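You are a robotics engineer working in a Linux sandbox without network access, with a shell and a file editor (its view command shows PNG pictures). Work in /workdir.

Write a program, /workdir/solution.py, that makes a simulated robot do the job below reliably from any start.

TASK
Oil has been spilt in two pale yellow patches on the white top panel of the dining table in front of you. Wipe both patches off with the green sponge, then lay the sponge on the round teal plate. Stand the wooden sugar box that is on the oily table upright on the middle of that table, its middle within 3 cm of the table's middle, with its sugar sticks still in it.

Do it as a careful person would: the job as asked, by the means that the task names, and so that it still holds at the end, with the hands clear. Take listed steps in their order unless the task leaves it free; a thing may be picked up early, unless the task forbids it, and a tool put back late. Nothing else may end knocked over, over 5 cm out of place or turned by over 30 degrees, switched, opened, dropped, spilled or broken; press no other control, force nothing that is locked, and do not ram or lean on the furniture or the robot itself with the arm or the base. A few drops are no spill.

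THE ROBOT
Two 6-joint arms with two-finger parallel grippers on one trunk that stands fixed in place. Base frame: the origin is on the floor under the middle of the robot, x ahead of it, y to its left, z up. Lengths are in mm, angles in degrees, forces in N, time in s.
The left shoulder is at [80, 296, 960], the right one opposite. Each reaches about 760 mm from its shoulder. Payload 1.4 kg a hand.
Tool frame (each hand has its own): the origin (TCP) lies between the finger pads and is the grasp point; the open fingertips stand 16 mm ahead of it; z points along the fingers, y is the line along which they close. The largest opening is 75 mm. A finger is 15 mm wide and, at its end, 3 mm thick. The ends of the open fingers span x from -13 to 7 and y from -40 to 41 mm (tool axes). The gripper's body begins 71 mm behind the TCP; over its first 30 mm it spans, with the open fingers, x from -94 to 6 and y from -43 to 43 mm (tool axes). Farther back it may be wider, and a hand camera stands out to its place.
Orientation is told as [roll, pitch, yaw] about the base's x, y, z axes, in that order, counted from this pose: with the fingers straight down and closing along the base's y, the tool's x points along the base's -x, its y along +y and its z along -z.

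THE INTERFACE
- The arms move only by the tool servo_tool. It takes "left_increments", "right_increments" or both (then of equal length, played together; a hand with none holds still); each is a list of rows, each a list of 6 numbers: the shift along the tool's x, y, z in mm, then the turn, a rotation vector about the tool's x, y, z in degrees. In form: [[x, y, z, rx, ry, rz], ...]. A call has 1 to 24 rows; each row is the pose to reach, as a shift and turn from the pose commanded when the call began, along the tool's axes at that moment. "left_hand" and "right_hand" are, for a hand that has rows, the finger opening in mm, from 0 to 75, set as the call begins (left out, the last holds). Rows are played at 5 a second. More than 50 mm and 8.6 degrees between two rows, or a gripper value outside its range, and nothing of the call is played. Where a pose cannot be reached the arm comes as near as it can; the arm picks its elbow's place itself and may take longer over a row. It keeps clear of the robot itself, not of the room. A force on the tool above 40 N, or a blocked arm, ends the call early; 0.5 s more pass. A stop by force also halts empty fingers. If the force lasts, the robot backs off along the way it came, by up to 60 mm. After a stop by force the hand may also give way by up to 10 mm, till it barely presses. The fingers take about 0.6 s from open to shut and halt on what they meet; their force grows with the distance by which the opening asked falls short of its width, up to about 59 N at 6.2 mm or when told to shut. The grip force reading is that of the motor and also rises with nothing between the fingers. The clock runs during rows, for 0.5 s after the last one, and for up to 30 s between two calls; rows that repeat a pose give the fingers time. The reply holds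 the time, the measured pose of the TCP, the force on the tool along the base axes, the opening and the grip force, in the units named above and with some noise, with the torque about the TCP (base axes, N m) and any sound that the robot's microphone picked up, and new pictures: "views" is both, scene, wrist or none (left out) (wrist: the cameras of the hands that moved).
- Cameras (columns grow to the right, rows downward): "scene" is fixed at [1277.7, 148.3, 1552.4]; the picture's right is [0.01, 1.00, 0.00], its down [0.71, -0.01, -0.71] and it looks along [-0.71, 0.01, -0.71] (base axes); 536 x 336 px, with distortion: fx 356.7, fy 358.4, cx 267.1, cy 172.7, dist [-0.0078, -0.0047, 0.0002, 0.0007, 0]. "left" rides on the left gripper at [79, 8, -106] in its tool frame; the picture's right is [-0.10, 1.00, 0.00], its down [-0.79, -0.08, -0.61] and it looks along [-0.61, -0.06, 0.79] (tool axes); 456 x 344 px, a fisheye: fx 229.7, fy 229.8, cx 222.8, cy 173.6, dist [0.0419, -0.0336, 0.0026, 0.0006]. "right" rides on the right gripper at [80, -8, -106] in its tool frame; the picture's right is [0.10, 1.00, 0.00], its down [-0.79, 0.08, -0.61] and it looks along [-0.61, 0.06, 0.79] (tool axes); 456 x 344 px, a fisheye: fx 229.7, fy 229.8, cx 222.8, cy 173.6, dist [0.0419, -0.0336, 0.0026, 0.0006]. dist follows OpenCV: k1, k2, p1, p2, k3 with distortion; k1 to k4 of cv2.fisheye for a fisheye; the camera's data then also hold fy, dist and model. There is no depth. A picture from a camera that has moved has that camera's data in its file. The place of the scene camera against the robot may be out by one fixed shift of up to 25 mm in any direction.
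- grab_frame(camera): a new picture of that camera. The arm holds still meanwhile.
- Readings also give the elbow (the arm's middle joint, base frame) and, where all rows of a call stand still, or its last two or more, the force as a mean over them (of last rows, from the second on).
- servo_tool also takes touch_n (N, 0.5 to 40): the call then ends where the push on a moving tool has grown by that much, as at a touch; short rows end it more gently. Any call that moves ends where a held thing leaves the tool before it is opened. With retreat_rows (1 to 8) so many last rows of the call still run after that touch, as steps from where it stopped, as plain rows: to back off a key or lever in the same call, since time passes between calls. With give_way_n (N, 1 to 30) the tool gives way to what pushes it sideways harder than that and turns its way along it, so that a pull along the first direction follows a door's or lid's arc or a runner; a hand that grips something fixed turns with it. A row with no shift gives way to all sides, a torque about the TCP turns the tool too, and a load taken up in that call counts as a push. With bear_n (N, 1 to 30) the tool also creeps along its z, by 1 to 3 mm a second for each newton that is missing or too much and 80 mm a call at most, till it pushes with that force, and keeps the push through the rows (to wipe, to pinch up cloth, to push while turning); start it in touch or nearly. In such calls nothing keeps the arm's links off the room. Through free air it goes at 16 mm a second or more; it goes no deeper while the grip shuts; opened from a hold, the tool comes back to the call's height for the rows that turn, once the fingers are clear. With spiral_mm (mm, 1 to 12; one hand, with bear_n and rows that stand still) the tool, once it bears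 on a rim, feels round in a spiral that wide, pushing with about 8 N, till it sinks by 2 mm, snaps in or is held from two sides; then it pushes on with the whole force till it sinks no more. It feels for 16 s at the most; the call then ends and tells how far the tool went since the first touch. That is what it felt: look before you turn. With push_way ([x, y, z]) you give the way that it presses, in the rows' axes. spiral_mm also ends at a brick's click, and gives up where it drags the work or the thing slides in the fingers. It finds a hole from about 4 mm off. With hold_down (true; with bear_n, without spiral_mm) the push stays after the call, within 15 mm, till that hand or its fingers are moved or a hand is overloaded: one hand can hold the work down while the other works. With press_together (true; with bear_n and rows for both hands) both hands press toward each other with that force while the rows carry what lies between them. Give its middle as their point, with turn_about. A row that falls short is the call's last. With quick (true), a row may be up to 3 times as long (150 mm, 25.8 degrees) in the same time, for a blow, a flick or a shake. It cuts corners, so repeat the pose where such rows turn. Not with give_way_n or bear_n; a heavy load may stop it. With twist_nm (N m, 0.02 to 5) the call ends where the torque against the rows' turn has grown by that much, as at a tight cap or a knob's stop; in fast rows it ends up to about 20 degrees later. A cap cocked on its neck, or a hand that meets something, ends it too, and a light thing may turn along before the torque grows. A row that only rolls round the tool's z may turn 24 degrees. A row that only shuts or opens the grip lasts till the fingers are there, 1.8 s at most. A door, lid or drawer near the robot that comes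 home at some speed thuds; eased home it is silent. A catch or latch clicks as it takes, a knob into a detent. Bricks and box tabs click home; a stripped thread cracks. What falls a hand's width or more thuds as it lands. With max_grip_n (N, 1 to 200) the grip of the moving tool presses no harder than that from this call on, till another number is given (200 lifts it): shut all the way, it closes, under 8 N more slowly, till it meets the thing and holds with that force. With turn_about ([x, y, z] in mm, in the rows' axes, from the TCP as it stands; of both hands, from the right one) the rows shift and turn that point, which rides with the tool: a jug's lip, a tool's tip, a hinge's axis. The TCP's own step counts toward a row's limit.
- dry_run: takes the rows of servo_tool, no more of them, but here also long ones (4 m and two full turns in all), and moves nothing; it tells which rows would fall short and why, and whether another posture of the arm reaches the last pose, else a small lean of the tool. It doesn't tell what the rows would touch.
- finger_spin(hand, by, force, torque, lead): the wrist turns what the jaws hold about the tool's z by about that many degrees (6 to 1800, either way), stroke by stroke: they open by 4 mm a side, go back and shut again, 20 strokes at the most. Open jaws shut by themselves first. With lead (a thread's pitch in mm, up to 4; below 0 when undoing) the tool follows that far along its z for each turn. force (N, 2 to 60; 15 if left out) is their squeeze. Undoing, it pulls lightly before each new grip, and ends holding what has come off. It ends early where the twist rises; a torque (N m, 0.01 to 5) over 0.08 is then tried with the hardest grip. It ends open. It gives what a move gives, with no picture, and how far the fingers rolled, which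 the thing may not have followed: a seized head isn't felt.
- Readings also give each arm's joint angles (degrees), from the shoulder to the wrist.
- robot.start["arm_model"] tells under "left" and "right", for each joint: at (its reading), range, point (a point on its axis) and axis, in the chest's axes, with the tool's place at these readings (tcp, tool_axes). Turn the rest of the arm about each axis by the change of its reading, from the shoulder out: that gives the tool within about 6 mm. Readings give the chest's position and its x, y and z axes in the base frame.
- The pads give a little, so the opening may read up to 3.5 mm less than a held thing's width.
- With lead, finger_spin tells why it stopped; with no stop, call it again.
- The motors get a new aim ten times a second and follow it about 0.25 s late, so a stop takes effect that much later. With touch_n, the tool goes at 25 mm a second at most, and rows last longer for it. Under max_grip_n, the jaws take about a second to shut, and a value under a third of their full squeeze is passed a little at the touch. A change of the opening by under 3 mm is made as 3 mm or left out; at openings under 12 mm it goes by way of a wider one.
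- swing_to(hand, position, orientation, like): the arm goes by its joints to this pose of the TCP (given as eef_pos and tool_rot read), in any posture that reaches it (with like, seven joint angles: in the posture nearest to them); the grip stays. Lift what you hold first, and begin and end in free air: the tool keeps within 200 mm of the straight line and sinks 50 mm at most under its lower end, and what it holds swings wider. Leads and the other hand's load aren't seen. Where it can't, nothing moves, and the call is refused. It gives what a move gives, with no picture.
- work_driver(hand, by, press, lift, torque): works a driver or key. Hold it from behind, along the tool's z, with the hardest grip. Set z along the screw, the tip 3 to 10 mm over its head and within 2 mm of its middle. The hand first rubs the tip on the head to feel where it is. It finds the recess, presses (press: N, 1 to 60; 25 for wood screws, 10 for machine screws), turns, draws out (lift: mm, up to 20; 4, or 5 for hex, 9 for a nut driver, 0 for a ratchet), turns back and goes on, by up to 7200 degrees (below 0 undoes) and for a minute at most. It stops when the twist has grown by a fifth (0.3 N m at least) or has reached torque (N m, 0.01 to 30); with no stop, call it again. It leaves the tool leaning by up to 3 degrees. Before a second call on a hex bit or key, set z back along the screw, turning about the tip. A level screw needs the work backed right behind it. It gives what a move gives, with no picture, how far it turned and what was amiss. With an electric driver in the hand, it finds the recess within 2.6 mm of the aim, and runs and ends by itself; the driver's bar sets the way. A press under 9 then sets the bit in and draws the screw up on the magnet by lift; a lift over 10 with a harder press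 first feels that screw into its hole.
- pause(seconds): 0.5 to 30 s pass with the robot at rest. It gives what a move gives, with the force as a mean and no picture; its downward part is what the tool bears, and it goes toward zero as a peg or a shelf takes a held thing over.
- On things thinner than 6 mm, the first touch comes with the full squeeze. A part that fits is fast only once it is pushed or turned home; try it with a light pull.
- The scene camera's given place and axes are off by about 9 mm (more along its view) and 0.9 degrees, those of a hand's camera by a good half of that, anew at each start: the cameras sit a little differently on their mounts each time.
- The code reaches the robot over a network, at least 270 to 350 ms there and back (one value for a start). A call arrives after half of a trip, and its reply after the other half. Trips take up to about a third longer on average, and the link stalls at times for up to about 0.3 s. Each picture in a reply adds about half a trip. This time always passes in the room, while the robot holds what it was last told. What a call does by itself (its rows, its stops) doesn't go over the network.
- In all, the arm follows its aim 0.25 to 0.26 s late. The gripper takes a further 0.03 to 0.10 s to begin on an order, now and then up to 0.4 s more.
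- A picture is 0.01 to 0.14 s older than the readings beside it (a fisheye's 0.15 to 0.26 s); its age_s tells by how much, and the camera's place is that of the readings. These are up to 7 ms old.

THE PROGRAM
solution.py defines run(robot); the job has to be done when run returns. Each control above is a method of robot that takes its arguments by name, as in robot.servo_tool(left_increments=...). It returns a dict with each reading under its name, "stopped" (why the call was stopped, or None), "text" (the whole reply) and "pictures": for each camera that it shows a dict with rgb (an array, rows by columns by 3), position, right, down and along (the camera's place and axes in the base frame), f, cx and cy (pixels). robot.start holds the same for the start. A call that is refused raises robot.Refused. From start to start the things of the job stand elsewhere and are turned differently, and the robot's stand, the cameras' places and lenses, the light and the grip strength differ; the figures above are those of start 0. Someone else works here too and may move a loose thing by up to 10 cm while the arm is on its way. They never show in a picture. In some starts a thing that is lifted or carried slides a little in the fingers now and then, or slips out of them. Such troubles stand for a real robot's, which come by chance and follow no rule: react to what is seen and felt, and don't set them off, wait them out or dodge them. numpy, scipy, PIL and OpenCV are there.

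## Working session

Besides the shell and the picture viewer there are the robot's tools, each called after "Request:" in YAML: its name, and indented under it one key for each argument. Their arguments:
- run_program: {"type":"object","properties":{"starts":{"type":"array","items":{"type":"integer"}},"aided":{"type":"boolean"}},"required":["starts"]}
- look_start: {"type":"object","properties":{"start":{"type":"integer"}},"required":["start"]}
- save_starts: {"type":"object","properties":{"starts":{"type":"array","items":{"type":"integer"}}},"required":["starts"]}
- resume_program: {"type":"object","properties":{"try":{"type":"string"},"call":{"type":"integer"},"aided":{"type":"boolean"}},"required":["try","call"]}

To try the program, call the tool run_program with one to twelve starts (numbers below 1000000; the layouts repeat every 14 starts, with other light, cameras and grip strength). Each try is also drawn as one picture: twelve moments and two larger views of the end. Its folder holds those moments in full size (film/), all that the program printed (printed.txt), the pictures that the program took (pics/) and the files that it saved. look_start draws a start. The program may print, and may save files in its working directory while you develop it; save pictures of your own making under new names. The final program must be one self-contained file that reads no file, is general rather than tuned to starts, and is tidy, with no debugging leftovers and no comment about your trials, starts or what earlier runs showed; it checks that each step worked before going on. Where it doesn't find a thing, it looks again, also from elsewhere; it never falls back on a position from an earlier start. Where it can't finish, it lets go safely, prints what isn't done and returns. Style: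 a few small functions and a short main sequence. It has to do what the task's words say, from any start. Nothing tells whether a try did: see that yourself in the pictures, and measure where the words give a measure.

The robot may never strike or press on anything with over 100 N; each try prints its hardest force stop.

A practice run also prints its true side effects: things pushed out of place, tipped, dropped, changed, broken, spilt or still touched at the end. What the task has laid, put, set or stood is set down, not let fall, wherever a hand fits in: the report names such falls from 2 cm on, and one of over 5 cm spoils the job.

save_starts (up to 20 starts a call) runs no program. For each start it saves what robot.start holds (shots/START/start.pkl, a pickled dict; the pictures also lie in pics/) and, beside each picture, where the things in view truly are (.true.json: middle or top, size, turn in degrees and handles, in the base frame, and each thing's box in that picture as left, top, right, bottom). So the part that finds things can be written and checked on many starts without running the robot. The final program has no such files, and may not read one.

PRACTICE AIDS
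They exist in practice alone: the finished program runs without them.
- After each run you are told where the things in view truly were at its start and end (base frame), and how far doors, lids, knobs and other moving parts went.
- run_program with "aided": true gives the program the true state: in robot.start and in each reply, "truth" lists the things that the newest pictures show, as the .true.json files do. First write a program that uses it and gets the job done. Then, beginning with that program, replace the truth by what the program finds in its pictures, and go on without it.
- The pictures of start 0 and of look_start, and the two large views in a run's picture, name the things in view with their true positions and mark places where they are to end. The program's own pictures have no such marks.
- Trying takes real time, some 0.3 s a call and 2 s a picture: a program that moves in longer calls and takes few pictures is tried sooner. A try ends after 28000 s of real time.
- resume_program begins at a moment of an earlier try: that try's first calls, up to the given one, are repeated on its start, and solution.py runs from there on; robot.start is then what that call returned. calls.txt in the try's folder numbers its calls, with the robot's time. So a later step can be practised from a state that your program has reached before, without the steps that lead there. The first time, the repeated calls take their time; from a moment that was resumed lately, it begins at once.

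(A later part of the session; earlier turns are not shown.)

View /workdir/runs/013_start12/film.png

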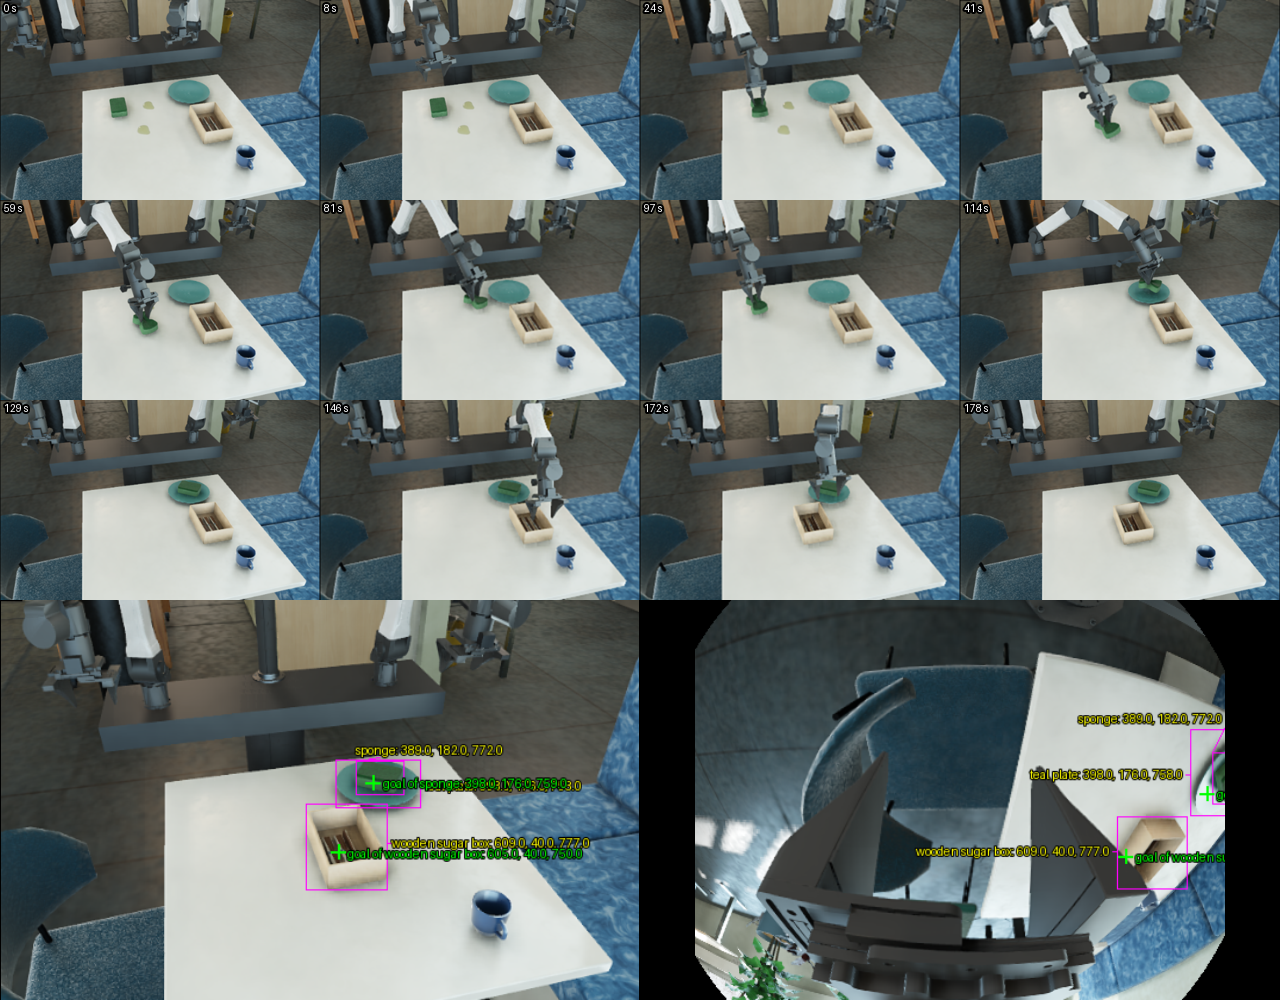

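```bash
cd /workdir; cat dev/prog.py
```

```text
"""Wipe the oil off the table, lay the sponge on the plate and stand the sugar box in the middle.

The scene camera gives a map of the table. Before each grip the hand's camera ties that arm's readings
to the map. Lengths are in mm, angles in degrees; a pose is (x, y, z of the thing's foot, yaw).
"""
from collections import namedtuple

import cv2
import numpy as np
from scipy.spatial import ConvexHull
from scipy.spatial.transform import Rotation

UP = np.array([0.0, 0.0, 1.0])
TOP = 750.0             # height of the table
PLATE_WELL = 6.0        # height of the plate's floor over the table
LIFT = 13.0             # loads travel low, so that one that slips does not fall far
WIPE_FORCE = 3.0
YIELD = 6.0             # a leaning hand gives way forward when it presses down, so it aims this much short
HOVER = np.array([-10.0, 0.0, 42.0])  # from a grip to the last look before it

WRIST, CAMERA = (-43, 0, -240), (79, 0, -106)  # in the tool frame
OPEN_TIPS = np.array([[6.0, -39.0, 15.0], [6.0, 39.0, 15.0]])
STRETCH = 516.0         # from shoulder to wrist
BEAM = 195.0            # a low hand camera has to stay ahead of the robot's shoulder beam
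PITCHES = (5, 10, 15, 20, 25, 30, 34, 38)  # a hand that leans forward reaches farther

# Places for the TCP in the thing's axes, squeeze, gap of a good grip, and how far the held thing sags.
Hold = namedtuple("Hold", "grips force gap sag")
HOLDS = {
    "sponge": Hold([(-8, 0, 27)], 15, (16, 48), 5),
    "box": Hold([(-10, 52.5, 37), (-30, 52.5, 37), (-50, 52.5, 39)], 200, (0.8, 10), 1),
}


class Setback(Exception):
    """Something did not go as planned; the step may be tried again."""


# ---------------------------------------------------------------- geometry

def turn(vector):
    return Rotation.from_rotvec(vector, degrees=True).as_matrix()


def tool_axes(roll, pitch, yaw):
    return Rotation.from_euler("xyz", [roll, pitch, yaw], degrees=True).as_matrix() @ np.diag([-1.0, 1.0, -1.0])


def spot(pose, offset):
    """Base-frame place of points that are given in a thing's own axes."""
    return pose[:3] + np.asarray(offset, float) @ turn(UP * pose[3]).T


def apart(a, b):
    return np.linalg.norm(a[:2] - b[:2])


def prism(length, width, low, high, radius=0.0):
    """Corners of an upright block with rounded edges, about its middle."""
    angles = np.radians(np.arange(0, 91, 15 if radius > 20 else 45))
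    arc = np.c_[length / 2 + radius * (np.cos(angles) - 1), width / 2 + radius * (np.sin(angles) - 1)]
    ring = np.unique(np.vstack([arc * (sx, sy) for sx in (-1, 1) for sy in (-1, 1)]).round(2), axis=0)
    return np.vstack([np.c_[ring, np.full(len(ring), z)] for z in (low, high)])


SHAPES = {
    "table": prism(690, 680, -24, 0),
    "sponge": prism(90, 60, 1, 32, 7),
    "plate": np.vstack([prism(190, 190, 14, 16, 95), prism(170, 170, 0, 1, 85)]),
    "box": prism(170, 110, 0, 55),
}


def corners(name, pose):
    return spot(pose, SHAPES[name])


def gripper_parts(gap):
    """Convex parts of the gripper, a little oversize, in the tool frame."""
    sections = ((9, 18, 5), (-10, 18, 5), (9, -62, 30), (-75, -62, 30))
    fingers = [np.array([[x, side * (gap / 2 + y), z] for x, z, thick in sections for y in (-2, thick)])
               for side in (-1, 1)]
    return fingers + [np.array([[x, y, z] for x in (-100, 9) for y in (-70, 70) for z in (-60, -200)])]


def beyond(points, body):
    """How far all the points lie beyond one side of a convex body, seen from above."""
    sides = ConvexHull(body[:, :2]).equations
    return (np.atleast_2d(points)[:, :2] @ sides[:, :2].T + sides[:, 2]).min(axis=0).max()


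def miss_angle(rays, body):
    """By what angle rays from the origin miss a convex body; below 0 they hit it."""
    planes = ConvexHull(np.vstack([body, np.zeros(3)])).equations
    return (rays @ planes[np.abs(planes[:, 3]) < 1e-6, :3].T).max(axis=-1)


def robust_fit(errors, spread, widest):
    """Parameters (expected within spread of zero) that null most of the errors."""
    spread = np.array(spread, float)
    x, unit = np.zeros(len(spread)), np.eye(len(spread))
    for scale in np.geomspace(widest, 1.5, 14).tolist() + [1.5] * 3:
        e = errors(x * spread)
        slope = np.array([errors((x + 0.01 * d) * spread) - e for d in unit]) / 0.01
        weighted = slope / (1 + (e / scale) ** 2) ** 2 / (2 * scale) ** 2
        x -= np.linalg.solve(weighted @ slope.T + unit, weighted @ e + x)
    return x * spread


# ---------------------------------------------------------------- seeing

def blobs(mask, least):
    """Connected parts of a mask with at least so many pixels, the largest first."""
    _, labels, stats, _ = cv2.connectedComponentsWithStats(mask.astype(np.uint8))
    areas = stats[1:, cv2.CC_STAT_AREA]
    return [labels == i + 1 for i in np.argsort(-areas) if areas[i] >= least]


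def morph(mask, operation, size):
    kernel = cv2.getStructuringElement(cv2.MORPH_ELLIPSE, (size, size))
    return cv2.morphologyEx(mask.astype(np.uint8), operation, kernel) > 0


def filled(mask):
    """The convex hull of a mask."""
    hull = cv2.convexHull(cv2.findNonZero(mask.astype(np.uint8)))
    return cv2.fillConvexPoly(np.zeros(mask.shape, np.uint8), hull, 1) > 0


class View:
    """A picture with its camera's place, its pixels' rays and their colours against the white top."""

    def __init__(self, picture):
        self.rgb = cv2.GaussianBlur(picture["rgb"].astype(np.float32), (0, 0), 0.7)
        self.eye = np.array(picture["position"], float)
        self.axes = Rotation.from_matrix(np.transpose([picture[k] for k in ("right", "down", "along")])).as_matrix()
        self.focal = picture["f"]
        self.lever = np.zeros(3)    # from the camera to the point about which it may be tilted
        self.doubt = (0, 0, 0)      # of its height and of its two tilts
        height, width = self.rgb.shape[:2]
        self.pixels = np.dstack(np.meshgrid(np.arange(width), np.arange(height))).astype(float)
        lens = np.array([[self.focal, 0, picture["cx"]], [0, picture["fy"], picture["cy"]], [0, 0, 1]])
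        undistort = (cv2.fisheye if picture["model"] == "fisheye" else cv2).undistortPoints
        flat = undistort(self.pixels.reshape(-1, 1, 2), lens, np.array(picture["dist"], float))
        rays = np.dstack([flat.reshape(height, width, 2), np.ones((height, width))])
        self.rays = rays / np.linalg.norm(rays, axis=2, keepdims=True)
        self.hidden = self.rays[..., 2] < 0.47
        self.hidden[[0, -1]] = self.hidden[:, [0, -1]] = True

    def misfit(self, rays, body, tilt=(0, 0, 0)):
        """Pixels by which rays miss a body if the camera is tilted so."""
        local = ((body - self.eye - self.lever) @ turn(tilt) + self.lever) @ self.axes
        return miss_angle(rays, local) * self.focal + 0.5

    def covered_by(self, body, margin=0):
        return self.misfit(self.rays, body) < margin + 0.5

    def on_plane(self, mask, z=TOP):
        """Where the rays of these pixels meet a level plane."""
        rays = self.rays[mask] @ self.axes.T
        return self.eye[:2] + rays[:, :2] * ((z - self.eye[2]) / np.minimum(rays[:, 2:], -0.01))

    def outline(self, mask, field):
        """Rays along the outer edge of a mask, as far as that runs inside a field of view."""
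        contours = cv2.findContours(mask.astype(np.uint8), cv2.RETR_EXTERNAL, cv2.CHAIN_APPROX_NONE)[0]
        u, v = np.vstack([c[:, 0] for c in contours] + [np.zeros((0, 2), int)]).T
        return self.rays[v, u][morph(field, cv2.MORPH_ERODE, 5)[v, u]]

    def against_top(self):
        """Log colours with the top's shading and the camera's colour cast divided out."""
        colour = np.log(self.rgb + 10)
        u, v = (self.pixels / self.focal - 1).transpose(2, 0, 1)
        terms = np.dstack([np.ones_like(u), u, v, u * u, u * v, v * v])
        seen, basis = colour[self.top][::5], terms[self.top][::5]
        usual = np.median(seen[seen[:, 1] > np.median(seen[:, 1]) - 0.1], axis=0)
        rest = seen - usual
        for limit in (0.3, 0.2, 0.15, 0.12):
            bare = (np.abs(rest[:, 1]) < limit) & (np.ptp(rest, axis=1) < limit / 3)
            b = basis[bare]
            shading = np.linalg.solve(b.T @ b + np.eye(6) * 3, b.T @ (seen[bare] - usual))
            rest = seen - usual - basis @ shading
        return (colour - usual - np.clip(terms @ shading, -0.5, 0.3)).transpose(2, 0, 1)

    def classify(self, table):
        """Sort the pixels by colour. A shadow takes on the tint of what casts it, so dark pixels need more."""
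        self.table = corners("table", table)
        self.top = self.covered_by(self.table, -2) & ~self.hidden
        if self.top.sum() < 2000:
            raise Setback("the table is out of view")
        red, green, blue = self.against_top()
        warm, cool, dark = red - green, blue - green, np.clip(-green, 0, 1)
        self.masks = {
            "table": np.minimum(red, blue) > -0.5,
            "sponge": (warm < -0.15) & (cool < -0.11) & (cool < 0.4 * warm),
            "plate": (warm < -0.03 - 0.1 * dark) & (cool > warm / 3 - 0.02) & (cool < 0.02 - warm / 2) & (dark < 0.9),
            "box": (warm > 0.035 + 0.09 * dark) & (cool < -0.03) & (warm > -cool / 3),
            "oil": (cool < -0.045 - 0.2 * dark) & (np.abs(warm) < -cool / 3) & (dark < 0.4),
        }

    def find_table(self):
        """Pose of the table; the camera's given height and axes are corrected so that its outline fits."""
        dim = self.rgb.min(axis=2)
        white = dim > 0.7 * np.percentile(dim, 90)
        cells = np.arange(-100, 1400, 10), np.arange(-800, 800, 10)
        votes = np.histogram2d(*self.on_plane(np.ones_like(white)).T, cells, weights=white.ravel() - 0.5)[0]
        score = cv2.blur(np.sign(votes), (68, 69), borderType=cv2.BORDER_CONSTANT)
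        i, j = np.unravel_index(score.argmax(), score.shape)
        table = np.array([cells[0][i], cells[1][j], TOP, 0.0])
        self.classify(table)
        white = morph(self.masks["table"] & ~self.hidden, cv2.MORPH_OPEN, 5)
        parts = [part for part in blobs(white, 300) if (part & self.top).sum() > 300]
        edge = self.outline(sum(parts, white * 0), ~self.hidden)
        x = robust_fit(lambda x: self.misfit(edge, corners("table", table + x[:4]), x[4:]),
                       [100, 100, 15, 10, 0.6, 0.6, 0.6], 20)
        self.eye, self.axes = self.eye - UP * x[2], turn(x[4:]) @ self.axes
        return table + x[:4] * (1, 1, 0, 1)

    def fit(self, name, part, start):
        """Score from 0 to 1 and pose of the thing whose shape best explains a blob."""
        def errors(x, rays=self.outline(part, self.top)):
            return self.misfit(rays, corners(name, start + x[:4]), (x[4], x[5], 0)) - x[6]

        x = robust_fit(errors, [60, 60, self.doubt[0], 30, *self.doubt[1:], 0.7], 15)
        shape = errors(x, self.rays) < 0.5
        shown = shape & self.top
        overlap = (shown & part).sum() / (shown | part).sum()
        share = shown.sum() / max(shape.sum(), 1)
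        return overlap * min(1, 2 * share) * np.mean(1 / (1 + (errors(x) / 3) ** 2)), start + x[:4]

    def find(self, name):
        """Score and pose of the best match for a thing on the table. Its colour may show in several blobs."""
        mask = morph(self.masks[name] & self.top, cv2.MORPH_OPEN, 2 if name == "box" else 3)
        parts = blobs(morph(mask, cv2.MORPH_CLOSE, 5), 40)[:3]
        fits = [(0.0, 0.0, None)]
        for part in parts + [sum(parts[:n]) for n in range(2, len(parts) + 1)]:
            whole = filled(part) & self.top
            if len(self.outline(whole, self.top)) >= 20:
                middle = np.median(self.on_plane(whole, TOP + SHAPES[name][:, 2].max() / 2), axis=0)
                for yaw in (0,) if name == "plate" else (0, 45, 90, -45):
                    score, pose = self.fit(name, whole, np.r_[middle, TOP, yaw])
                    fits.append((score * np.sqrt(part.sum()), score, pose))
        return max(fits, key=lambda fit: fit[0])[1:]

    def same_part(self, name, pose, old):
        """Whether all that shows of a thing at a pose would also fit its old pose."""
        shown = self.masks[name] & self.covered_by(corners(name, pose))
        return (shown & self.covered_by(corners(name, old), 2)).sum() > 0.95 * shown.sum()

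    def find_oil(self, things, least):
        """Middles of the yellow spots of at least so many pixels, the largest first."""
        mask = self.masks["oil"] & self.top
        for name, pose in things.items():
            mask &= ~self.covered_by(corners(name, pose), 4)
        return [self.on_plane(part).mean(axis=0) for part in blobs(morph(mask, cv2.MORPH_OPEN, 3), least)]

    def mount_error(self, place, axes):
        """How far a hand camera sits from its given place (tool frame), judged by the open fingertips; or None."""
        green, seen = self.rgb[..., 1], []
        for tip in OPEN_TIPS:
            way = (place + axes @ tip - self.eye) @ self.axes
            near = self.rays @ way > np.cos(0.09) * np.linalg.norm(way)
            dark = near & (green < 0.55 * np.percentile(green[near], 80))
            if dark.sum() < 20:
                return None
            apex = dark & (self.pixels[..., 1] < np.nonzero(dark)[0].min() + 3)
            if not 4 <= apex.sum() <= 21 or (morph(apex, cv2.MORPH_DILATE, 5) & ~near).any():
                return None
            seen.append(axes.T @ self.axes @ self.rays[apex].mean(axis=0))
        across = [np.eye(3) - np.outer(ray, ray) / (ray @ ray) for ray in seen]
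        eye = np.linalg.solve(sum(across), sum(a @ tip for a, tip in zip(across, OPEN_TIPS)))
        return eye - axes.T @ (self.eye - place)


class Map:
    """Where the table and the things on it are, as the scene camera sees them."""

    def __init__(self, picture):
        view = View(picture)
        self.table = view.find_table()
        self.camera, self.things = (view.eye, view.axes), {}

    def update(self, picture):
        """Take in a new picture. A half hidden thing keeps its pose unless it has plainly moved."""
        self.view, self.seen = View(picture), set()
        self.view.eye, self.view.axes = self.camera
        self.view.classify(self.table)
        for name in ("sponge", "plate", "box"):
            score, pose = self.view.find(name)
            if score > 0.35:
                self.seen.add(name)
                if score > 0.85 or name not in self.things or not self.view.same_part(name, pose, self.things[name]):
                    self.things[name] = pose

    def in_the_way(self, name, poses, margin):
        """Height of the tallest other thing that one comes near on its way between these poses."""
        swept = np.vstack([corners(name, pose) for pose in poses])
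        others = [corners(other, pose) for other, pose in self.things.items() if other != name]
        return max([0] + [np.ptp(b[:, 2]) for b in others if max(beyond(swept, b), beyond(b, swept)) < margin])


# ---------------------------------------------------------------- moving
< truncated lines 303-338 >
... self.offset[:2] - self.shoulder[:2]
        return np.r_[point[:2], TOP, np.degrees(np.arctan2(y, x))]

    def aligned(self, pose):
        """The same pose of an oblong thing, told by the end that is farther from the shoulder."""
        heading = self.towards(pose)[3]
        return np.r_[pose[:3], heading + (pose[3] - heading + 90) % 180 - 90]

    def reaches(self, poses, grip, pitch, slack=10):
        for pose in poses:
            wrist, camera = spot(pose, grip) + self.offset + (WRIST, CAMERA) @ tool_axes(0, -pitch, pose[3]).T
            if np.linalg.norm(wrist - self.shoulder) > STRETCH - slack or camera[0] < BEAM:
                return False
        return True

    def plan(self, name, poses):
        """A grip and a lean of the hand with which it can hold a thing at all these poses, or None."""
        return next(((np.array(grip, float), pitch) for slack in (28, 12) for grip in HOLDS[name].grips
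                     for pitch in PITCHES if self.reaches(poses, grip, pitch, slack)), None)

    def play(self, rows, gap=None, **options):
        if gap is not None:
            options[self.side + "_hand"] = gap
        self.resting = False
        self.note(self.robot.servo_tool(**{self.side + "_increments": np.round(rows, 2).tolist()}, **options))
        stopped = self.reply["stopped"]
        if stopped:
            self.note(self.robot.pause(seconds=2))
        if self.load and self.gap < HOLDS[self.load].gap[0]:
            name, self.load = self.load, None
            raise Setback(f"the {name} slipped out of the fingers")
        if stopped:
            raise Setback(stopped)

    def stand(self, rows, **options):
        self.play(np.zeros((rows, 6)), **options)

    def step(self, shift, spin=(0, 0, 0), pace=10, **options):
        """Shift and turn along the tool's axes, by so many mm a row."""
        count = np.clip(np.ceil(max(np.linalg.norm(shift) / pace, np.linalg.norm(spin) / 6)), 1, 24)
        self.play(np.linspace(0, np.r_[shift, spin], int(count) + 1)[1:], **options)

    def move(self, place, pitch, yaw, within=np.inf, pace=25):
        """Go straight to a pose and return how far off it is. Soft joints fall short, so add what is left."""
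        self.pitch, self.yaw, allowance = pitch, yaw, 30
        while True:
            spin = Rotation.from_matrix(self.axes.T @ tool_axes(0, -pitch, yaw)).as_rotvec(degrees=True)
            self.step(self.axes.T @ (place - self.place), spin, pace)
            off = np.linalg.norm(place - self.place)
            allowance -= max(off, 6)
            if off < within or allowance < 0 or "out of reach" in self.reply["text"]:
                return off

    def rest(self):
        if not self.resting:
            self.move(self.shoulder * (1, 1.35, 1) + (210, 0, 20) - self.offset, 0, 0, pace=40)
            self.resting = True

    def overlook(self, point, short, height):
        """Bring the hand's camera over a point of the table."""
        pose = self.towards(point)
        distance = apart(pose + np.r_[self.offset, 0], self.shoulder)
        farthest = np.sqrt((STRETCH - 12) ** 2 - (height + 34) ** 2)
        self.move(spot(pose, (np.clip(distance - short, 260, farthest) - distance, 0, height)), 10, pose[3], pace=35)

    def grasp(self, name, pose, grip, pitch):
        hold = HOLDS[name]
        for above, pace in ((HOVER, 10), (HOVER / 3, 10), (0, 6)):
            off = self.move(spot(pose, grip + above), pitch, pose[3], 3, pace)
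        if off > 7:
            raise Setback(f"the fingers do not get down round the {name}")
        self.stand(8, gap=0, max_grip_n=hold.force)
        if not hold.gap[0] < self.gap < hold.gap[1]:
            raise Setback(f"the fingers missed the {name}")
        along, _, height = (self.place - pose[:3]) @ turn(UP * pose[3])
        self.load, self.grip = name, np.array([along, grip[1], height + hold.sag])

    def load_pose(self):
        return np.r_[spot(np.r_[self.place, self.yaw], -self.grip)[:2], TOP, self.yaw]

    def bring(self, pose, height, pace=15, within=4):
        """Move the held thing to so much above a pose."""
        return self.move(spot(pose, self.grip) + UP * height, self.pitch, pose[3], within, pace)

    def touch_down(self, pose, height, force):
        """Lower the held thing till it bears on what is under it. Gives the options that keep up this press."""
        self.bring(np.r_[spot(pose, (-YIELD, 0, 0)), pose[3]], height + 2, 6, np.inf)
        press = dict(bear_n=force, push_way=(self.axes.T @ -UP).round(3).tolist())
        self.stand(10, **press)
        return press

    def release(self):
        self.load = None
        self.stand(6, gap=75)
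        for rise, pace in ((50, 10), (80, 25)):
            self.move(self.place + UP * rise, self.pitch, self.yaw, pace=pace)

    def scrub(self, pose, ends):
        """Press the sponge on the table and draw it sideways to each of these distances from a pose."""
        axes, across = self.axes, turn(UP * pose[3])[:, 1]
        press = self.touch_down(self.load_pose(), 0, WIPE_FORCE)
        for end in ends:
            way = np.sign(end - across @ (self.place - pose[:3]))
            for _ in range(3):
                left = end - across @ (self.place - pose[:3])
                if left * way > 4:
                    self.step(axes.T @ across * left, **press)
        while self.place[2] < TOP + self.grip[2] + 3:
            self.step(axes.T @ UP * 20)


# ---------------------------------------------------------------- the job

class Job:
    def __init__(self, robot):
        self.robot, self.map, self.patches, self.dirty = robot, None, [], None
        self.arms = self.left, self.right = Arm(robot, "left"), Arm(robot, "right")

    def look(self):
        picture = self.robot.grab_frame(camera="scene")["pictures"]["scene"]
        self.map = self.map or Map(picture)
        self.map.update(picture)

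    def sight(self, arm, names, least=0.55):
        """Look with a hand's camera and tie its arm to the map by these things. Gives the view and their poses."""
        arm.stand(1, views="both")
        self.map.update(arm.reply["pictures"]["scene"])
        view, known = arm.view(), self.map.things
        view.classify(self.map.table)
        found = {name: pose for name in names for score, pose in [view.find(name)] if score > least}
        errors = [pose - known[name] for name, pose in found.items() if name in known and apart(pose, known[name]) < 60]
        error = np.mean(errors or [np.zeros(4)], axis=0) * (1, 1, 1, 0)
        arm.offset, view.eye = arm.offset + error[:3], view.eye - error[:3]
        return view, {name: pose - error for name, pose in found.items()}

    def surveys(self, *points):
        """Views by a free hand's camera: over these points, then over each quarter of the table."""
        quarters = spot(self.map.table, [(x, y, 0) for x in (-170, 120) for y in (-160, 160)])
        for point in (*points, *quarters):
            arm = min((arm for arm in self.arms if not arm.load), key=lambda arm: apart(point, arm.shoulder))
            self.clear(arm)
            arm.overlook(point, 90, 210)
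            view = self.sight(arm, [name for name in self.map.things if name in self.map.seen - {self.right.load}])[0]
            arm.rest()
            yield view

    def clear(self, keep=None):
        """Take the empty hands out of the way."""
        for arm in self.arms:
            if arm is not keep and not arm.load:
                arm.rest()

    def locate(self, name):
        """Where a thing is now."""
        self.look()
        known = self.map.things
        if name in self.map.seen:
            return known[name]
        for view in self.surveys(*[known.pop(name)] if name in known else []):
            score, pose = view.find(name)
            if name in self.map.seen or score > 0.45:
                return known.setdefault(name, pose)
        raise Setback(f"the {name} is nowhere to be seen")

    def pick_up(self, arm, name, *wishes):
        """Grip a thing so that the arm can bring it to all poses of the first wish that allows it; else False."""
        self.clear(arm)
        arm.overlook(self.map.things[name], 30, 150)
        rough = self.sight(arm, [name])[1].get(name)
        if rough is None:
            raise Setback(f"the hand's camera does not find the {name}")
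        self.map.things[name] = rough = arm.aligned(rough)
        plan = next(filter(None, (arm.plan(name, [rough, *poses]) for poses in wishes)), None)
        if plan is None:
            return False
        grip, pitch = plan
        arm.move(spot(rough, grip + HOVER), pitch, rough[3], 6)
        pose = arm.aligned(self.sight(arm, [name], 0.8)[1].get(name, self.map.things[name]))
        if apart(pose, rough) > 20 or abs(pose[3] - rough[3]) > 15:
            raise Setback(f"the {name} has moved")
        arm.grasp(name, pose, grip, pitch)
        return True

    def carry(self, arm, goal):
        """Bring the held thing over a goal, just high enough to clear what stands on the way."""
        start = arm.load_pose()
        height = LIFT + self.map.in_the_way(arm.load, [start, goal], 10)
        arm.bring(start, height, 8)
        if arm.bring(goal, height) > 20:
            raise Setback(f"the {arm.load} does not get to its place")

    def put_down(self, arm, pose, height=0):
        name = arm.load
        arm.touch_down(pose, height, 1.5)
        arm.release()
        self.map.things.pop(name, None)

    def pass_sponge(self, arm):
        """Set the sponge on a free spot in front of the robot, where either hand can grip it as it needs."""
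        spots = [np.array([430.0, y, TOP, 0.0]) for y in (-30, -70, -110, 10, -150, 50)]
        goal = min(spots, key=lambda pose: self.map.in_the_way("sponge", [pose], 35))
        if not arm.load and not self.pick_up(arm, "sponge", [goal]):
            raise Setback("the sponge is out of reach")
        self.carry(arm, goal)
        self.put_down(arm, goal)
        arm.rest()

    def nearer_arm(self, name):
        pose = self.locate(name)
        return min(self.arms, key=lambda arm: apart(pose, arm.shoulder))

    def wipe(self, patch):
        arm = self.right
        pose = arm.towards(patch)

        def beside(side):
            return np.r_[spot(pose, (-YIELD, side, 0)), pose[3]]

        right, left = (next((sign * swing for swing in (32, 22)
                             if not self.map.in_the_way("sponge", [beside(sign * swing)], 12)), sign * 12)
                       for sign in (-1, 1))
        self.carry(arm, beside(right))
        arm.scrub(pose, (left, right, left, right, 0))

    def oil_gone(self):
        if self.dirty is None:
            self.look()
            self.patches, views = self.map.view.find_oil(self.map.things, 40)[:2], self.surveys()
            while len(self.patches) < 2 and (view := next(views, None)):
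                self.patches += [p for p in view.find_oil(self.map.things, 150)
                                 if all(apart(p, other) > 60 for other in self.patches)]
            if not self.patches:
                raise Setback("no oil is to be seen")
            self.dirty = list(self.patches)
        elif not self.dirty:
            view = next(self.surveys(np.mean(self.patches, axis=0)))
            spots = self.map.view.find_oil(self.map.things, 9) + view.find_oil(self.map.things, 12)
            near = [[s for s in spots if apart(s, patch) < 50] for patch in self.patches]
            self.dirty = [spots[0] for spots in near if spots]
        return not self.dirty

    def wipe_oil(self):
        arm = self.right
        self.dirty.sort(key=lambda patch: -apart(patch, arm.shoulder))
        if not arm.load:
            self.locate("sponge")
            poses = [arm.towards(patch) for patch in self.patches]
            plate = [arm.towards(self.map.things["plate"])] if "plate" in self.map.things else []
            if not self.pick_up(arm, "sponge", poses + plate, poses):
                return self.pass_sponge(self.nearer_arm("sponge"))
        while self.dirty:
            self.look()
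            self.wipe(self.dirty[0])
            self.dirty.pop(0)
        self.carry(arm, arm.towards(min(self.patches, key=lambda patch: patch[0]) - (0, 140)))

    def sponge_laid(self):
        return not self.right.load and apart(self.locate("plate"), self.locate("sponge")) < 35

    def lay_sponge(self):
        arm, plate = self.right, self.locate("plate")
        if arm.load and not arm.reaches([arm.towards(plate)], arm.grip, arm.pitch):
            return self.pass_sponge(arm)
        if not arm.load:
            sponge = self.locate("sponge")
            arm = next((a for a in self.arms if a.plan("sponge", [a.aligned(sponge), a.towards(plate)])), None)
            if arm is None or not self.pick_up(arm, "sponge", [arm.towards(plate)]):
                return self.pass_sponge(self.nearer_arm("sponge"))
        for _ in range(3):
            goal = arm.towards(self.map.things["plate"])
            self.carry(arm, goal)
            self.look()
            if apart(goal, self.map.things["plate"]) < 20:
                break
        self.put_down(arm, goal, PLATE_WELL)
        arm.rest()

    def box_centred(self):
        return apart(self.locate("box"), self.map.table) < 18

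    def centre_box(self):
        if not self.pick_up(self.left, "box", [self.map.table]):
            raise Setback("the box is out of reach")
        self.carry(self.left, self.map.table)
        self.put_down(self.left, self.map.table)
        self.left.rest()

    def let_go(self):
        """Set down what the hands hold, where it is, and take them away."""
        for arm in self.arms * 2:
            try:
                if arm.load:
                    self.put_down(arm, arm.load_pose())
                elif arm.place[2] < TOP + 140 or arm.gap < 70:
                    arm.release()
                arm.rest()
            except (Setback, self.robot.Refused) as trouble:
                print("Setback in letting go:", trouble)

    def achieve(self, done, act, tries=6):
        """Act until the check is passed."""
        for left in range(tries, -1, -1):
            try:
                if done():
                    return True
                if left:
                    act()
            except (Setback, self.robot.Refused) as trouble:
                print("Setback:", trouble)
                self.let_go()
        return False


def run(robot):
    job = Job(robot)
    wiped = job.achieve(job.oil_gone, job.wipe_oil)
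    laid = job.achieve(job.sponge_laid, job.lay_sponge)
    centred = job.achieve(job.box_centred, job.centre_box)
    laid = laid and job.achieve(job.sponge_laid, job.lay_sponge)
    job.let_go()
    for done, task in ((wiped, "wipe the oil off"), (laid, "lay the sponge on the plate"),
                       (centred, "stand the box in the middle")):
        if not done:
            print("Not done:", task)
```

```bash
cd /workdir; ls runs; cat dev/rec.py; ls dev
```

```text
002_start1
002_start15
005_start1
006_start0
006_start1
006_start3
007_start1
007_start3
008_start3
009_start0
009_start13
009_start2
009_start3
010_start0
011_start0
012_start2
012_start4
012_start5
012_start6
012_start7
012_start8
013_start10
013_start11
013_start12
013_start14
013_start15
013_start26
013_start28
013_start38
013_start45
013_start52
013_start54
013_start9


# ---------------------------------------------------------------- recorder (development only)
import pickle as _pickle, traceback as _tb
np.set_printoptions(suppress=True, linewidth=170)
_run, _find, _oil, _play, _view, _upd, _sight = run, View.find, View.find_oil, Arm.play, Arm.view, Map.update, Job.sight
_LOG = []


def _f(self, name):
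    score, pose = _find(self, name)
    if any(self.doubt):
        print(f"    [{len(_LOG) - 1}] wrist {name} {None if pose is None else pose.round(1)} score {score:.2f}")
    else:
        self._txt = getattr(self, "_txt", "") + f" {name} {None if pose is None else pose[[0, 1, 3]].round().astype(int)} {score:.2f}"
    return score, pose


def _o(self, *a):
    r = _oil(self, *a)
    print("    oil", "wrist" if any(self.doubt) else "scene", [p.round() for p in r])
    return r


def _p(self, rows, gap=None, **o):
    try:
        _play(self, rows, gap, **o)
    finally:
        r, s = self.reply, self.side
        extra = [l for l in r["text"].split("\n") if not l.startswith(("left_", "right_", "clock", "chest", "right joints", "left joints", "truth"))]
        o.pop("push_way", None)
        print(f"  {len(_LOG) - 1} t{r['clock']} {s[0]} n{len(rows)} {self.place.round(1)} {r[s + '_tool_rot']} F{r[s + '_contact_force']} gap {self.gap} {r[s + '_grip_force']}N", gap if gap is not None else "", o or "", [e[:250] for e in extra] or "")


def _v(self):
    n = len(self.mounts)
    v = _view(self)
    if len(self.mounts) > n:
        print("    mount", self.side, self.mounts[-1].round(1))
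    return v


def _u(self, picture):
    _upd(self, picture)
    print(f"    [{len(_LOG) - 1}] scene", getattr(self.view, "_txt", ""), "table", self.table[[0, 1, 3]].round(1))


def _s(self, arm, *a):
    r = _sight(self, arm, *a)
    print("    offset", arm.side, arm.offset.round(1))
    return r


def _named(cls, name):
    inner = getattr(cls, name)

    def outer(self, *a, **k):
        print("##", name)
        r = inner(self, *a, **k)
        if r is not None:
            print("##", name, "->", r)
        return r
    setattr(cls, name, outer)


View.find, View.find_oil, Arm.play, Arm.view, Map.update, Job.sight = _f, _o, _p, _v, _u, _s
for _n in ("oil_gone", "wipe_oil", "wipe", "sponge_laid", "lay_sponge", "pass_sponge", "box_centred", "centre_box", "let_go", "put_down"):
    _named(Job, _n)


class _Rec:
    def __init__(self, robot):
        self._r, self.start, self.Refused = robot, robot.start, robot.Refused
        _LOG.append(("start", {}, robot.start))

    def __getattr__(self, name):
        def call(**kw):
            reply = getattr(self._r, name)(**kw)
            _LOG.append((name, kw, reply))
            if reply.get("stopped"):
                print("STOPPED", reply["stopped"], reply["text"][:900])
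            return reply
        return call


def run(robot):
    _LOG.clear()
    try:
        _run(_Rec(robot))
    except Exception:
        print(_tb.format_exc())
    finally:
        _pickle.dump(_LOG, open("log.pkl", "wb"))
        print(" " * 1500 + "end")
colours.py
ends.py
exp1.py
fit0.py
fit1.pkl
fit1.py
fit15.pkl
geo.py
jumps.py
kin.py
m1.png
m15.png
m2.png
montage.py
oil.pkl
prog.py
prog_v1.py
rec.py
reg_all.pkl
reg_all.py
resid.py
rv.py
see.py
see_old.py
t_box.py
t_col.py
t_grip.py
t_oil.py
t_pl.py
t_plate.py
t_room.py
t_scene.py
t_show.py
t_wrist0.py
t_wrist1.py
t_wrist2.py
top.py
vis.py
z.png
```

```bash
cd /workdir; sed -n 296,345p dev/prog.py
```

```text
        swept = np.vstack([corners(name, pose) for pose in poses])
        others = [corners(other, pose) for other, pose in self.things.items() if other != name]
        return max([0] + [np.ptp(b[:, 2]) for b in others if max(beyond(swept, b), beyond(b, swept)) < margin])


# ---------------------------------------------------------------- moving

class Arm:
    """One arm. Its places are those of the map: the readings less an offset."""

    def __init__(self, robot, side):
        self.robot, self.side = robot, side
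        self.shoulder = np.array([80.0, 296.0 if side == "left" else -296.0, 960.0])
        self.offset, self.mounts, self.load, self.resting = np.zeros(3), [], None, False
        self.note(robot.start)
        self.view()

    def note(self, reply):
        self.reply = reply
        self.reading = np.array(reply[self.side + "_eef_pos"], float)
        self.axes = tool_axes(*reply[self.side + "_tool_rot"])
        self.gap = reply[self.side + "_finger_gap"]

    @property
    def place(self):
        return self.reading - self.offset

    def view(self):
        """The hand camera's picture in the last reply."""
        view = View(self.reply["pictures"][self.side])
        mount = view.mount_error(self.reading, self.axes) if self.gap > 74 else None
        if mount is not None and np.linalg.norm(mount) < 20:
            self.mounts.append(mount)
        view.eye += self.axes @ np.median(self.mounts or [np.zeros(3)], axis=0) - self.offset
        view.lever, view.doubt = self.place - view.eye, (4, 2.5, 2.5)
        for part in gripper_parts(self.gap):
            view.hidden |= view.covered_by(part @ self.axes.T + self.place)
        return view

    def towards(self, point):
        """The pose on the table at a point that faces away from the shoulder."""
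        x, y = point[:2] + self.offset[:2] - self.shoulder[:2]
        return np.r_[point[:2], TOP, np.degrees(np.arctan2(y, x))]

    def aligned(self, pose):
        """The same pose of an oblong thing, told by the end that is farther from the shoulder."""
        heading = self.towards(pose)[3]
        return np.r_[pose[:3], heading + (pose[3] - heading + 90) % 180 - 90]

    def reaches(self, poses, grip, pitch, slack=10):
```

```bash
cd /workdir; cut -c1-260 runs/013_start10/printed.txt | head -70
```

```text
    mount left [ 4.6 -1.4 -2.9]
## oil_gone
    [1] scene  sponge [ 444 -145    1] 0.96 plate [340 288   0] 0.93 box [620 217   0] 0.96 table [597.   44.4   0.2]
    oil scene [array([590., -64.]), array([438., -17.])]
## oil_gone -> False
## wipe_oil
    [2] scene  sponge [ 444 -145    1] 0.96 plate [338 288   0] 0.92 box [620 217   0] 0.96 table [597.   44.4   0.2]
  3 t3.8 l n6 [289.7 400.9 977.1] [0.2, 0.6, 0.2] F[-0.9, -1.3, -2.1] gap 74.9 0.0N   
  4 t6.7 r n10 [ 412.4 -158.4  900.6] [0.2, -9.9, 22.4] F[-6.3, -2.5, -1.1] gap 74.9 0.0N   
  5 t7.7 r n1 [ 412.4 -158.1  900.7] [0.2, -9.9, 22.5] F[-3.9, -1.6, -0.7] gap 74.9 0.1N  {'views': 'both'} 
    [5] scene  sponge [ 444 -145    1] 0.96 plate [340 288   2] 0.93 box [620 217   1] 0.96 table [597.   44.4   0.2]
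    [5] wrist sponge [ 446.5 -145.8  753.5    0.4] score 0.95
    offset right [ 2.7 -0.7  3.5]
  6 t10.4 r n5 [ 431.6 -143.5  820.7] [0.1, -30.1, 0.6] F[1.5, -0.6, 1.1] gap 74.9 0.1N   
  7 t11.4 r n1 [ 424.1 -146.6  814. ] [-0.5, -29.4, 0.6] F[-0.5, -2.0, -1.3] gap 74.9 0.1N   
  8 t12.5 r n1 [ 424.1 -146.6  814.1] [-0.5, -29.4, 0.6] F[2.1, 0.5, -0.3] gap 74.9 0.1N  {'views': 'both'} 
    [8] scene  sponge [ 444 -145    2] 0.95 plate [340 288  -2] 0.93 box [620 217   0] 0.96 table [597.   44.4   0.2]
    [8] wrist sponge [ 446.3 -150.1  750.7    1.4] score 0.91
    offset right [ 5.4 -5.9  4.3]
  9 t14.6 r n1 [ 423.6 -144.   816.6] [-0.3, -30.0, 1.4] F[-2.5, 0.4, 0.0] gap 74.9 0.1N   
  10 t15.6 r n1 [ 424.8 -146.3  817.8] [-0.4, -30.1, 1.4] F[0.4, 0.4, -3.1] gap 74.9 0.1N   
  11 t17.1 r n3 [ 433.5 -144.9  799.3] [0.5, -30.4, 1.2] F[-1.6, 0.6, 1.6] gap 74.9 0.1N   
  12 t18.1 r n1 [ 436.  -143.6  793.1] [0.6, -30.7, 1.2] F[0.3, 1.1, 1.7] gap 74.9 0.0N   
  13 t19.2 r n1 [ 433.3 -145.1  791.2] [0.3, -30.1, 1.4] F[-1.3, -1.0, 0.9] gap 74.9 0.2N   
  14 t20.6 r n3 [ 433.9 -144.9  776.4] [-0.1, -29.7, 1.5] F[-1.3, -0.2, 1.5] gap 74.9 0.1N   
  15 t28.0 r n8 [ 439.3 -146.   780.7] [-0.6, -30.9, 1.4] F[-2.8, 0.0, 2.6] gap 6.5 11.0N 0 {'max_grip_n': 15} 
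Setback: the fingers missed the sponge
## let_go
  16 t30.4 r n6 [ 438.9 -145.3  780.3] [-0.5, -30.8, 1.4] F[-1.9, -0.6, 2.9] gap 74.9 0.1N 75  
  17 t32.3 r n5 [ 430.6 -147.6  815.7] [-0.6, -28.1, 1.7] F[0.7, -0.7, -2.9] gap 74.9 0.0N   
  18 t34.0 r n4 [ 430.9 -148.   896.2] [0.4, -29.9, 1.3] F[-1.5, -0.9, -3.1] gap 74.9 0.2N   
  19 t36.4 r n8 [ 284.3 -391.2  980.1] [0.3, -1.0, 0.1] F[-4.2, 2.6, -3.0] gap 74.9 0.1N   
## oil_gone
## oil_gone -> False
## wipe_oil
    [20] scene  sponge [ 449 -143   -1] 0.95 plate [339 288   0] 0.91 box [619 217   0] 0.96 table [597.   44.4   0.2]
  21 t39.9 r n9 [ 419.8 -158.1  900.2] [0.3, -9.0, 21.3] F[-8.6, -3.5, -1.4] gap 74.9 0.0N   
  22 t41.0 r n1 [ 419.9 -158.   900.3] [0.4, -9.0, 21.3] F[-4.3, -1.8, -1.2] gap 74.9 0.1N  {'views': 'both'} 
    [22] scene  sponge [ 449 -143   -1] 0.95 plate [338 288   0] 0.92 box [620 217   0] 0.97 table [597.   44.4   0.2]
    mount right [ 5.2 -2.5  6.2]
    [22] wrist sponge [ 444.6 -143.8  749.4   -1.1] score 0.95
    offset right [ 0.7 -6.4  3.7]
  23 t43.8 r n6 [ 435.4 -142.8  815.8] [-0.1, -30.0, -0.9] F[3.9, 0.6, 1.4] gap 74.9 0.0N   
  24 t44.9 r n1 [ 435.4 -142.8  815.9] [-0.1, -30.0, -0.9] F[3.2, 1.4, 0.3] gap 74.9 0.1N  {'views': 'both'} 
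    [24] scene  sponge [ 449 -143   -1] 0.95 plate [338 288  -2] 0.91 box [620 217   0] 0.96 table [597.   44.4   0.2]
    mount right [ 5.2 -2.6  7.4]
    [24] wrist sponge [ 452.2 -145.2  743.2   -0. ] score 0.91
    offset right [ 3.4 -8.4 -3.2]
  25 t46.8 r n1 [ 431.  -141.4  819.8] [-0.1, -30.2, -0.4] F[4.1, 1.9, -1.8] gap 74.9 0.1N   
  26 t48.2 r n3 [ 439.4 -143.3  796.3] [0.0, -30.7, -0.2] F[-1.7, 0.5, 2.2] gap 74.9 0.1N   
  27 t49.5 r n1 [ 438.4 -142.5  790.1] [0.1, -30.3, 0.2] F[2.4, 0.8, -0.1] gap 74.9 0.0N   
  28 t50.9 r n3 [ 438.3 -144.7  775.4] [-0.3, -29.5, 0.3] F[-3.3, -0.9, 1.6] gap 74.9 0.0N   
  29 t52.0 r n1 [ 442.2 -142.9  777.1] [0.2, -30.0, -0.3] F[-0.9, -0.7, 2.2] gap 74.9 0.0N   
  30 t58.8 r n8 [ 445.8 -141.6  779.3] [0.5, -30.5, -0.4] F[0.9, 0.1, 2.9] gap 28.3 9.3N 0 {'max_grip_n': 15} 
    [31] scene  sponge [ 453 -142    1] 0.86 plate [340 288   1] 0.93 box [620 217   1] 0.97 table [597.   44.4   0.2]
## wipe
  32 t61.8 r n3 [ 439.4 -144.2  785.8] [-0.5, -28.7, 0.1] F[0.2, -0.3, -2.5] gap 27.1 9.2N   
  33 t63.5 r n2 [ 445.9 -141.5  797.5] [-0.1, -29.9, -0.1] F[-0.2, 0.4, -2.5] gap 25.9 9.8N   
  34 t66.6 r n11 [596.8 -94.2 810.7] [0.0, -31.4, 23.3] F[-11.9, -4.0, -0.3] gap 25.9 9.9N   
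  35 t67.6 r n1 [595.2 -97.6 799.3] [0.0, -30.2, 23.7] F[-11.3, -3.7, 1.0] gap 25.9 9.8N   
  36 t69.1 r n3 [ 589.9 -100.1  786.5] [0.0, -29.9, 23.7] F[-1.4, 0.8, 1.3] gap 25.9 9.5N   
  37 t71.9 r n10 [593.1 -99.4 781.2] [-0.1, -30.9, 23.7] F[-1.2, -0.9, 4.2] gap 25.9 10.6N  {'bear_n': 3.0} 
  38 t74.2 r n7 [580.5 -49.3 780.3] [-2.0, -33.0, 23.8] F[-4.9, -4.9, 4.2] gap 25.9 10.4N  {'bear_n': 3.0} 
  39 t75.5 r n2 [576.6 -37.7 780. ] [-2.2, -33.3, 23.7] F[-4.1, -4.8, 4.9] gap 25.9 10.0N  {'bear_n': 3.0} 
  40 t77.7 r n7 [590.7 -62.8 778.5] [2.6, -33.9, 23.6] F[-0.4, 1.8, 5.1] gap 25.9 10.6N  {'bear_n': 3.0} 
  41 t79.4 r n4 [605.6 -90.9 777.6] [2.6, -34.5, 23.8] F[-6.3, 0.0, 4.9] gap 26.2 10.5N  {'bear_n': 3.0} 
  42 t81.6 r n7 [598.5 -71.5 776.4] [-3.4, -34.7, 23.6] F[1.6, -3.7, 6.1] gap 26.2 11.0N  {'bear_n': 3.0} 
  43 t83.5 r n5 [583.4 -28.7 777.4] [-2.9, -35.6, 23.5] F[-2.3, -5.2, 5.2] gap 26.2 10.6N  {'bear_n': 3.0} 
  44 t85.7 r n7 [593.3 -47.3 774.8] [3.8, -35.8, 23.8] F[-2.7, 3.2, 6.0] gap 26.2 10.9N  {'bear_n': 3.0} 
  45 t87.6 r n5 [615.8 -94.2 775.8] [2.9, -36.4, 23.9] F[-3.5, 2.0, 5.5] gap 26.2 11.0N  {'bear_n': 3.0} 
```

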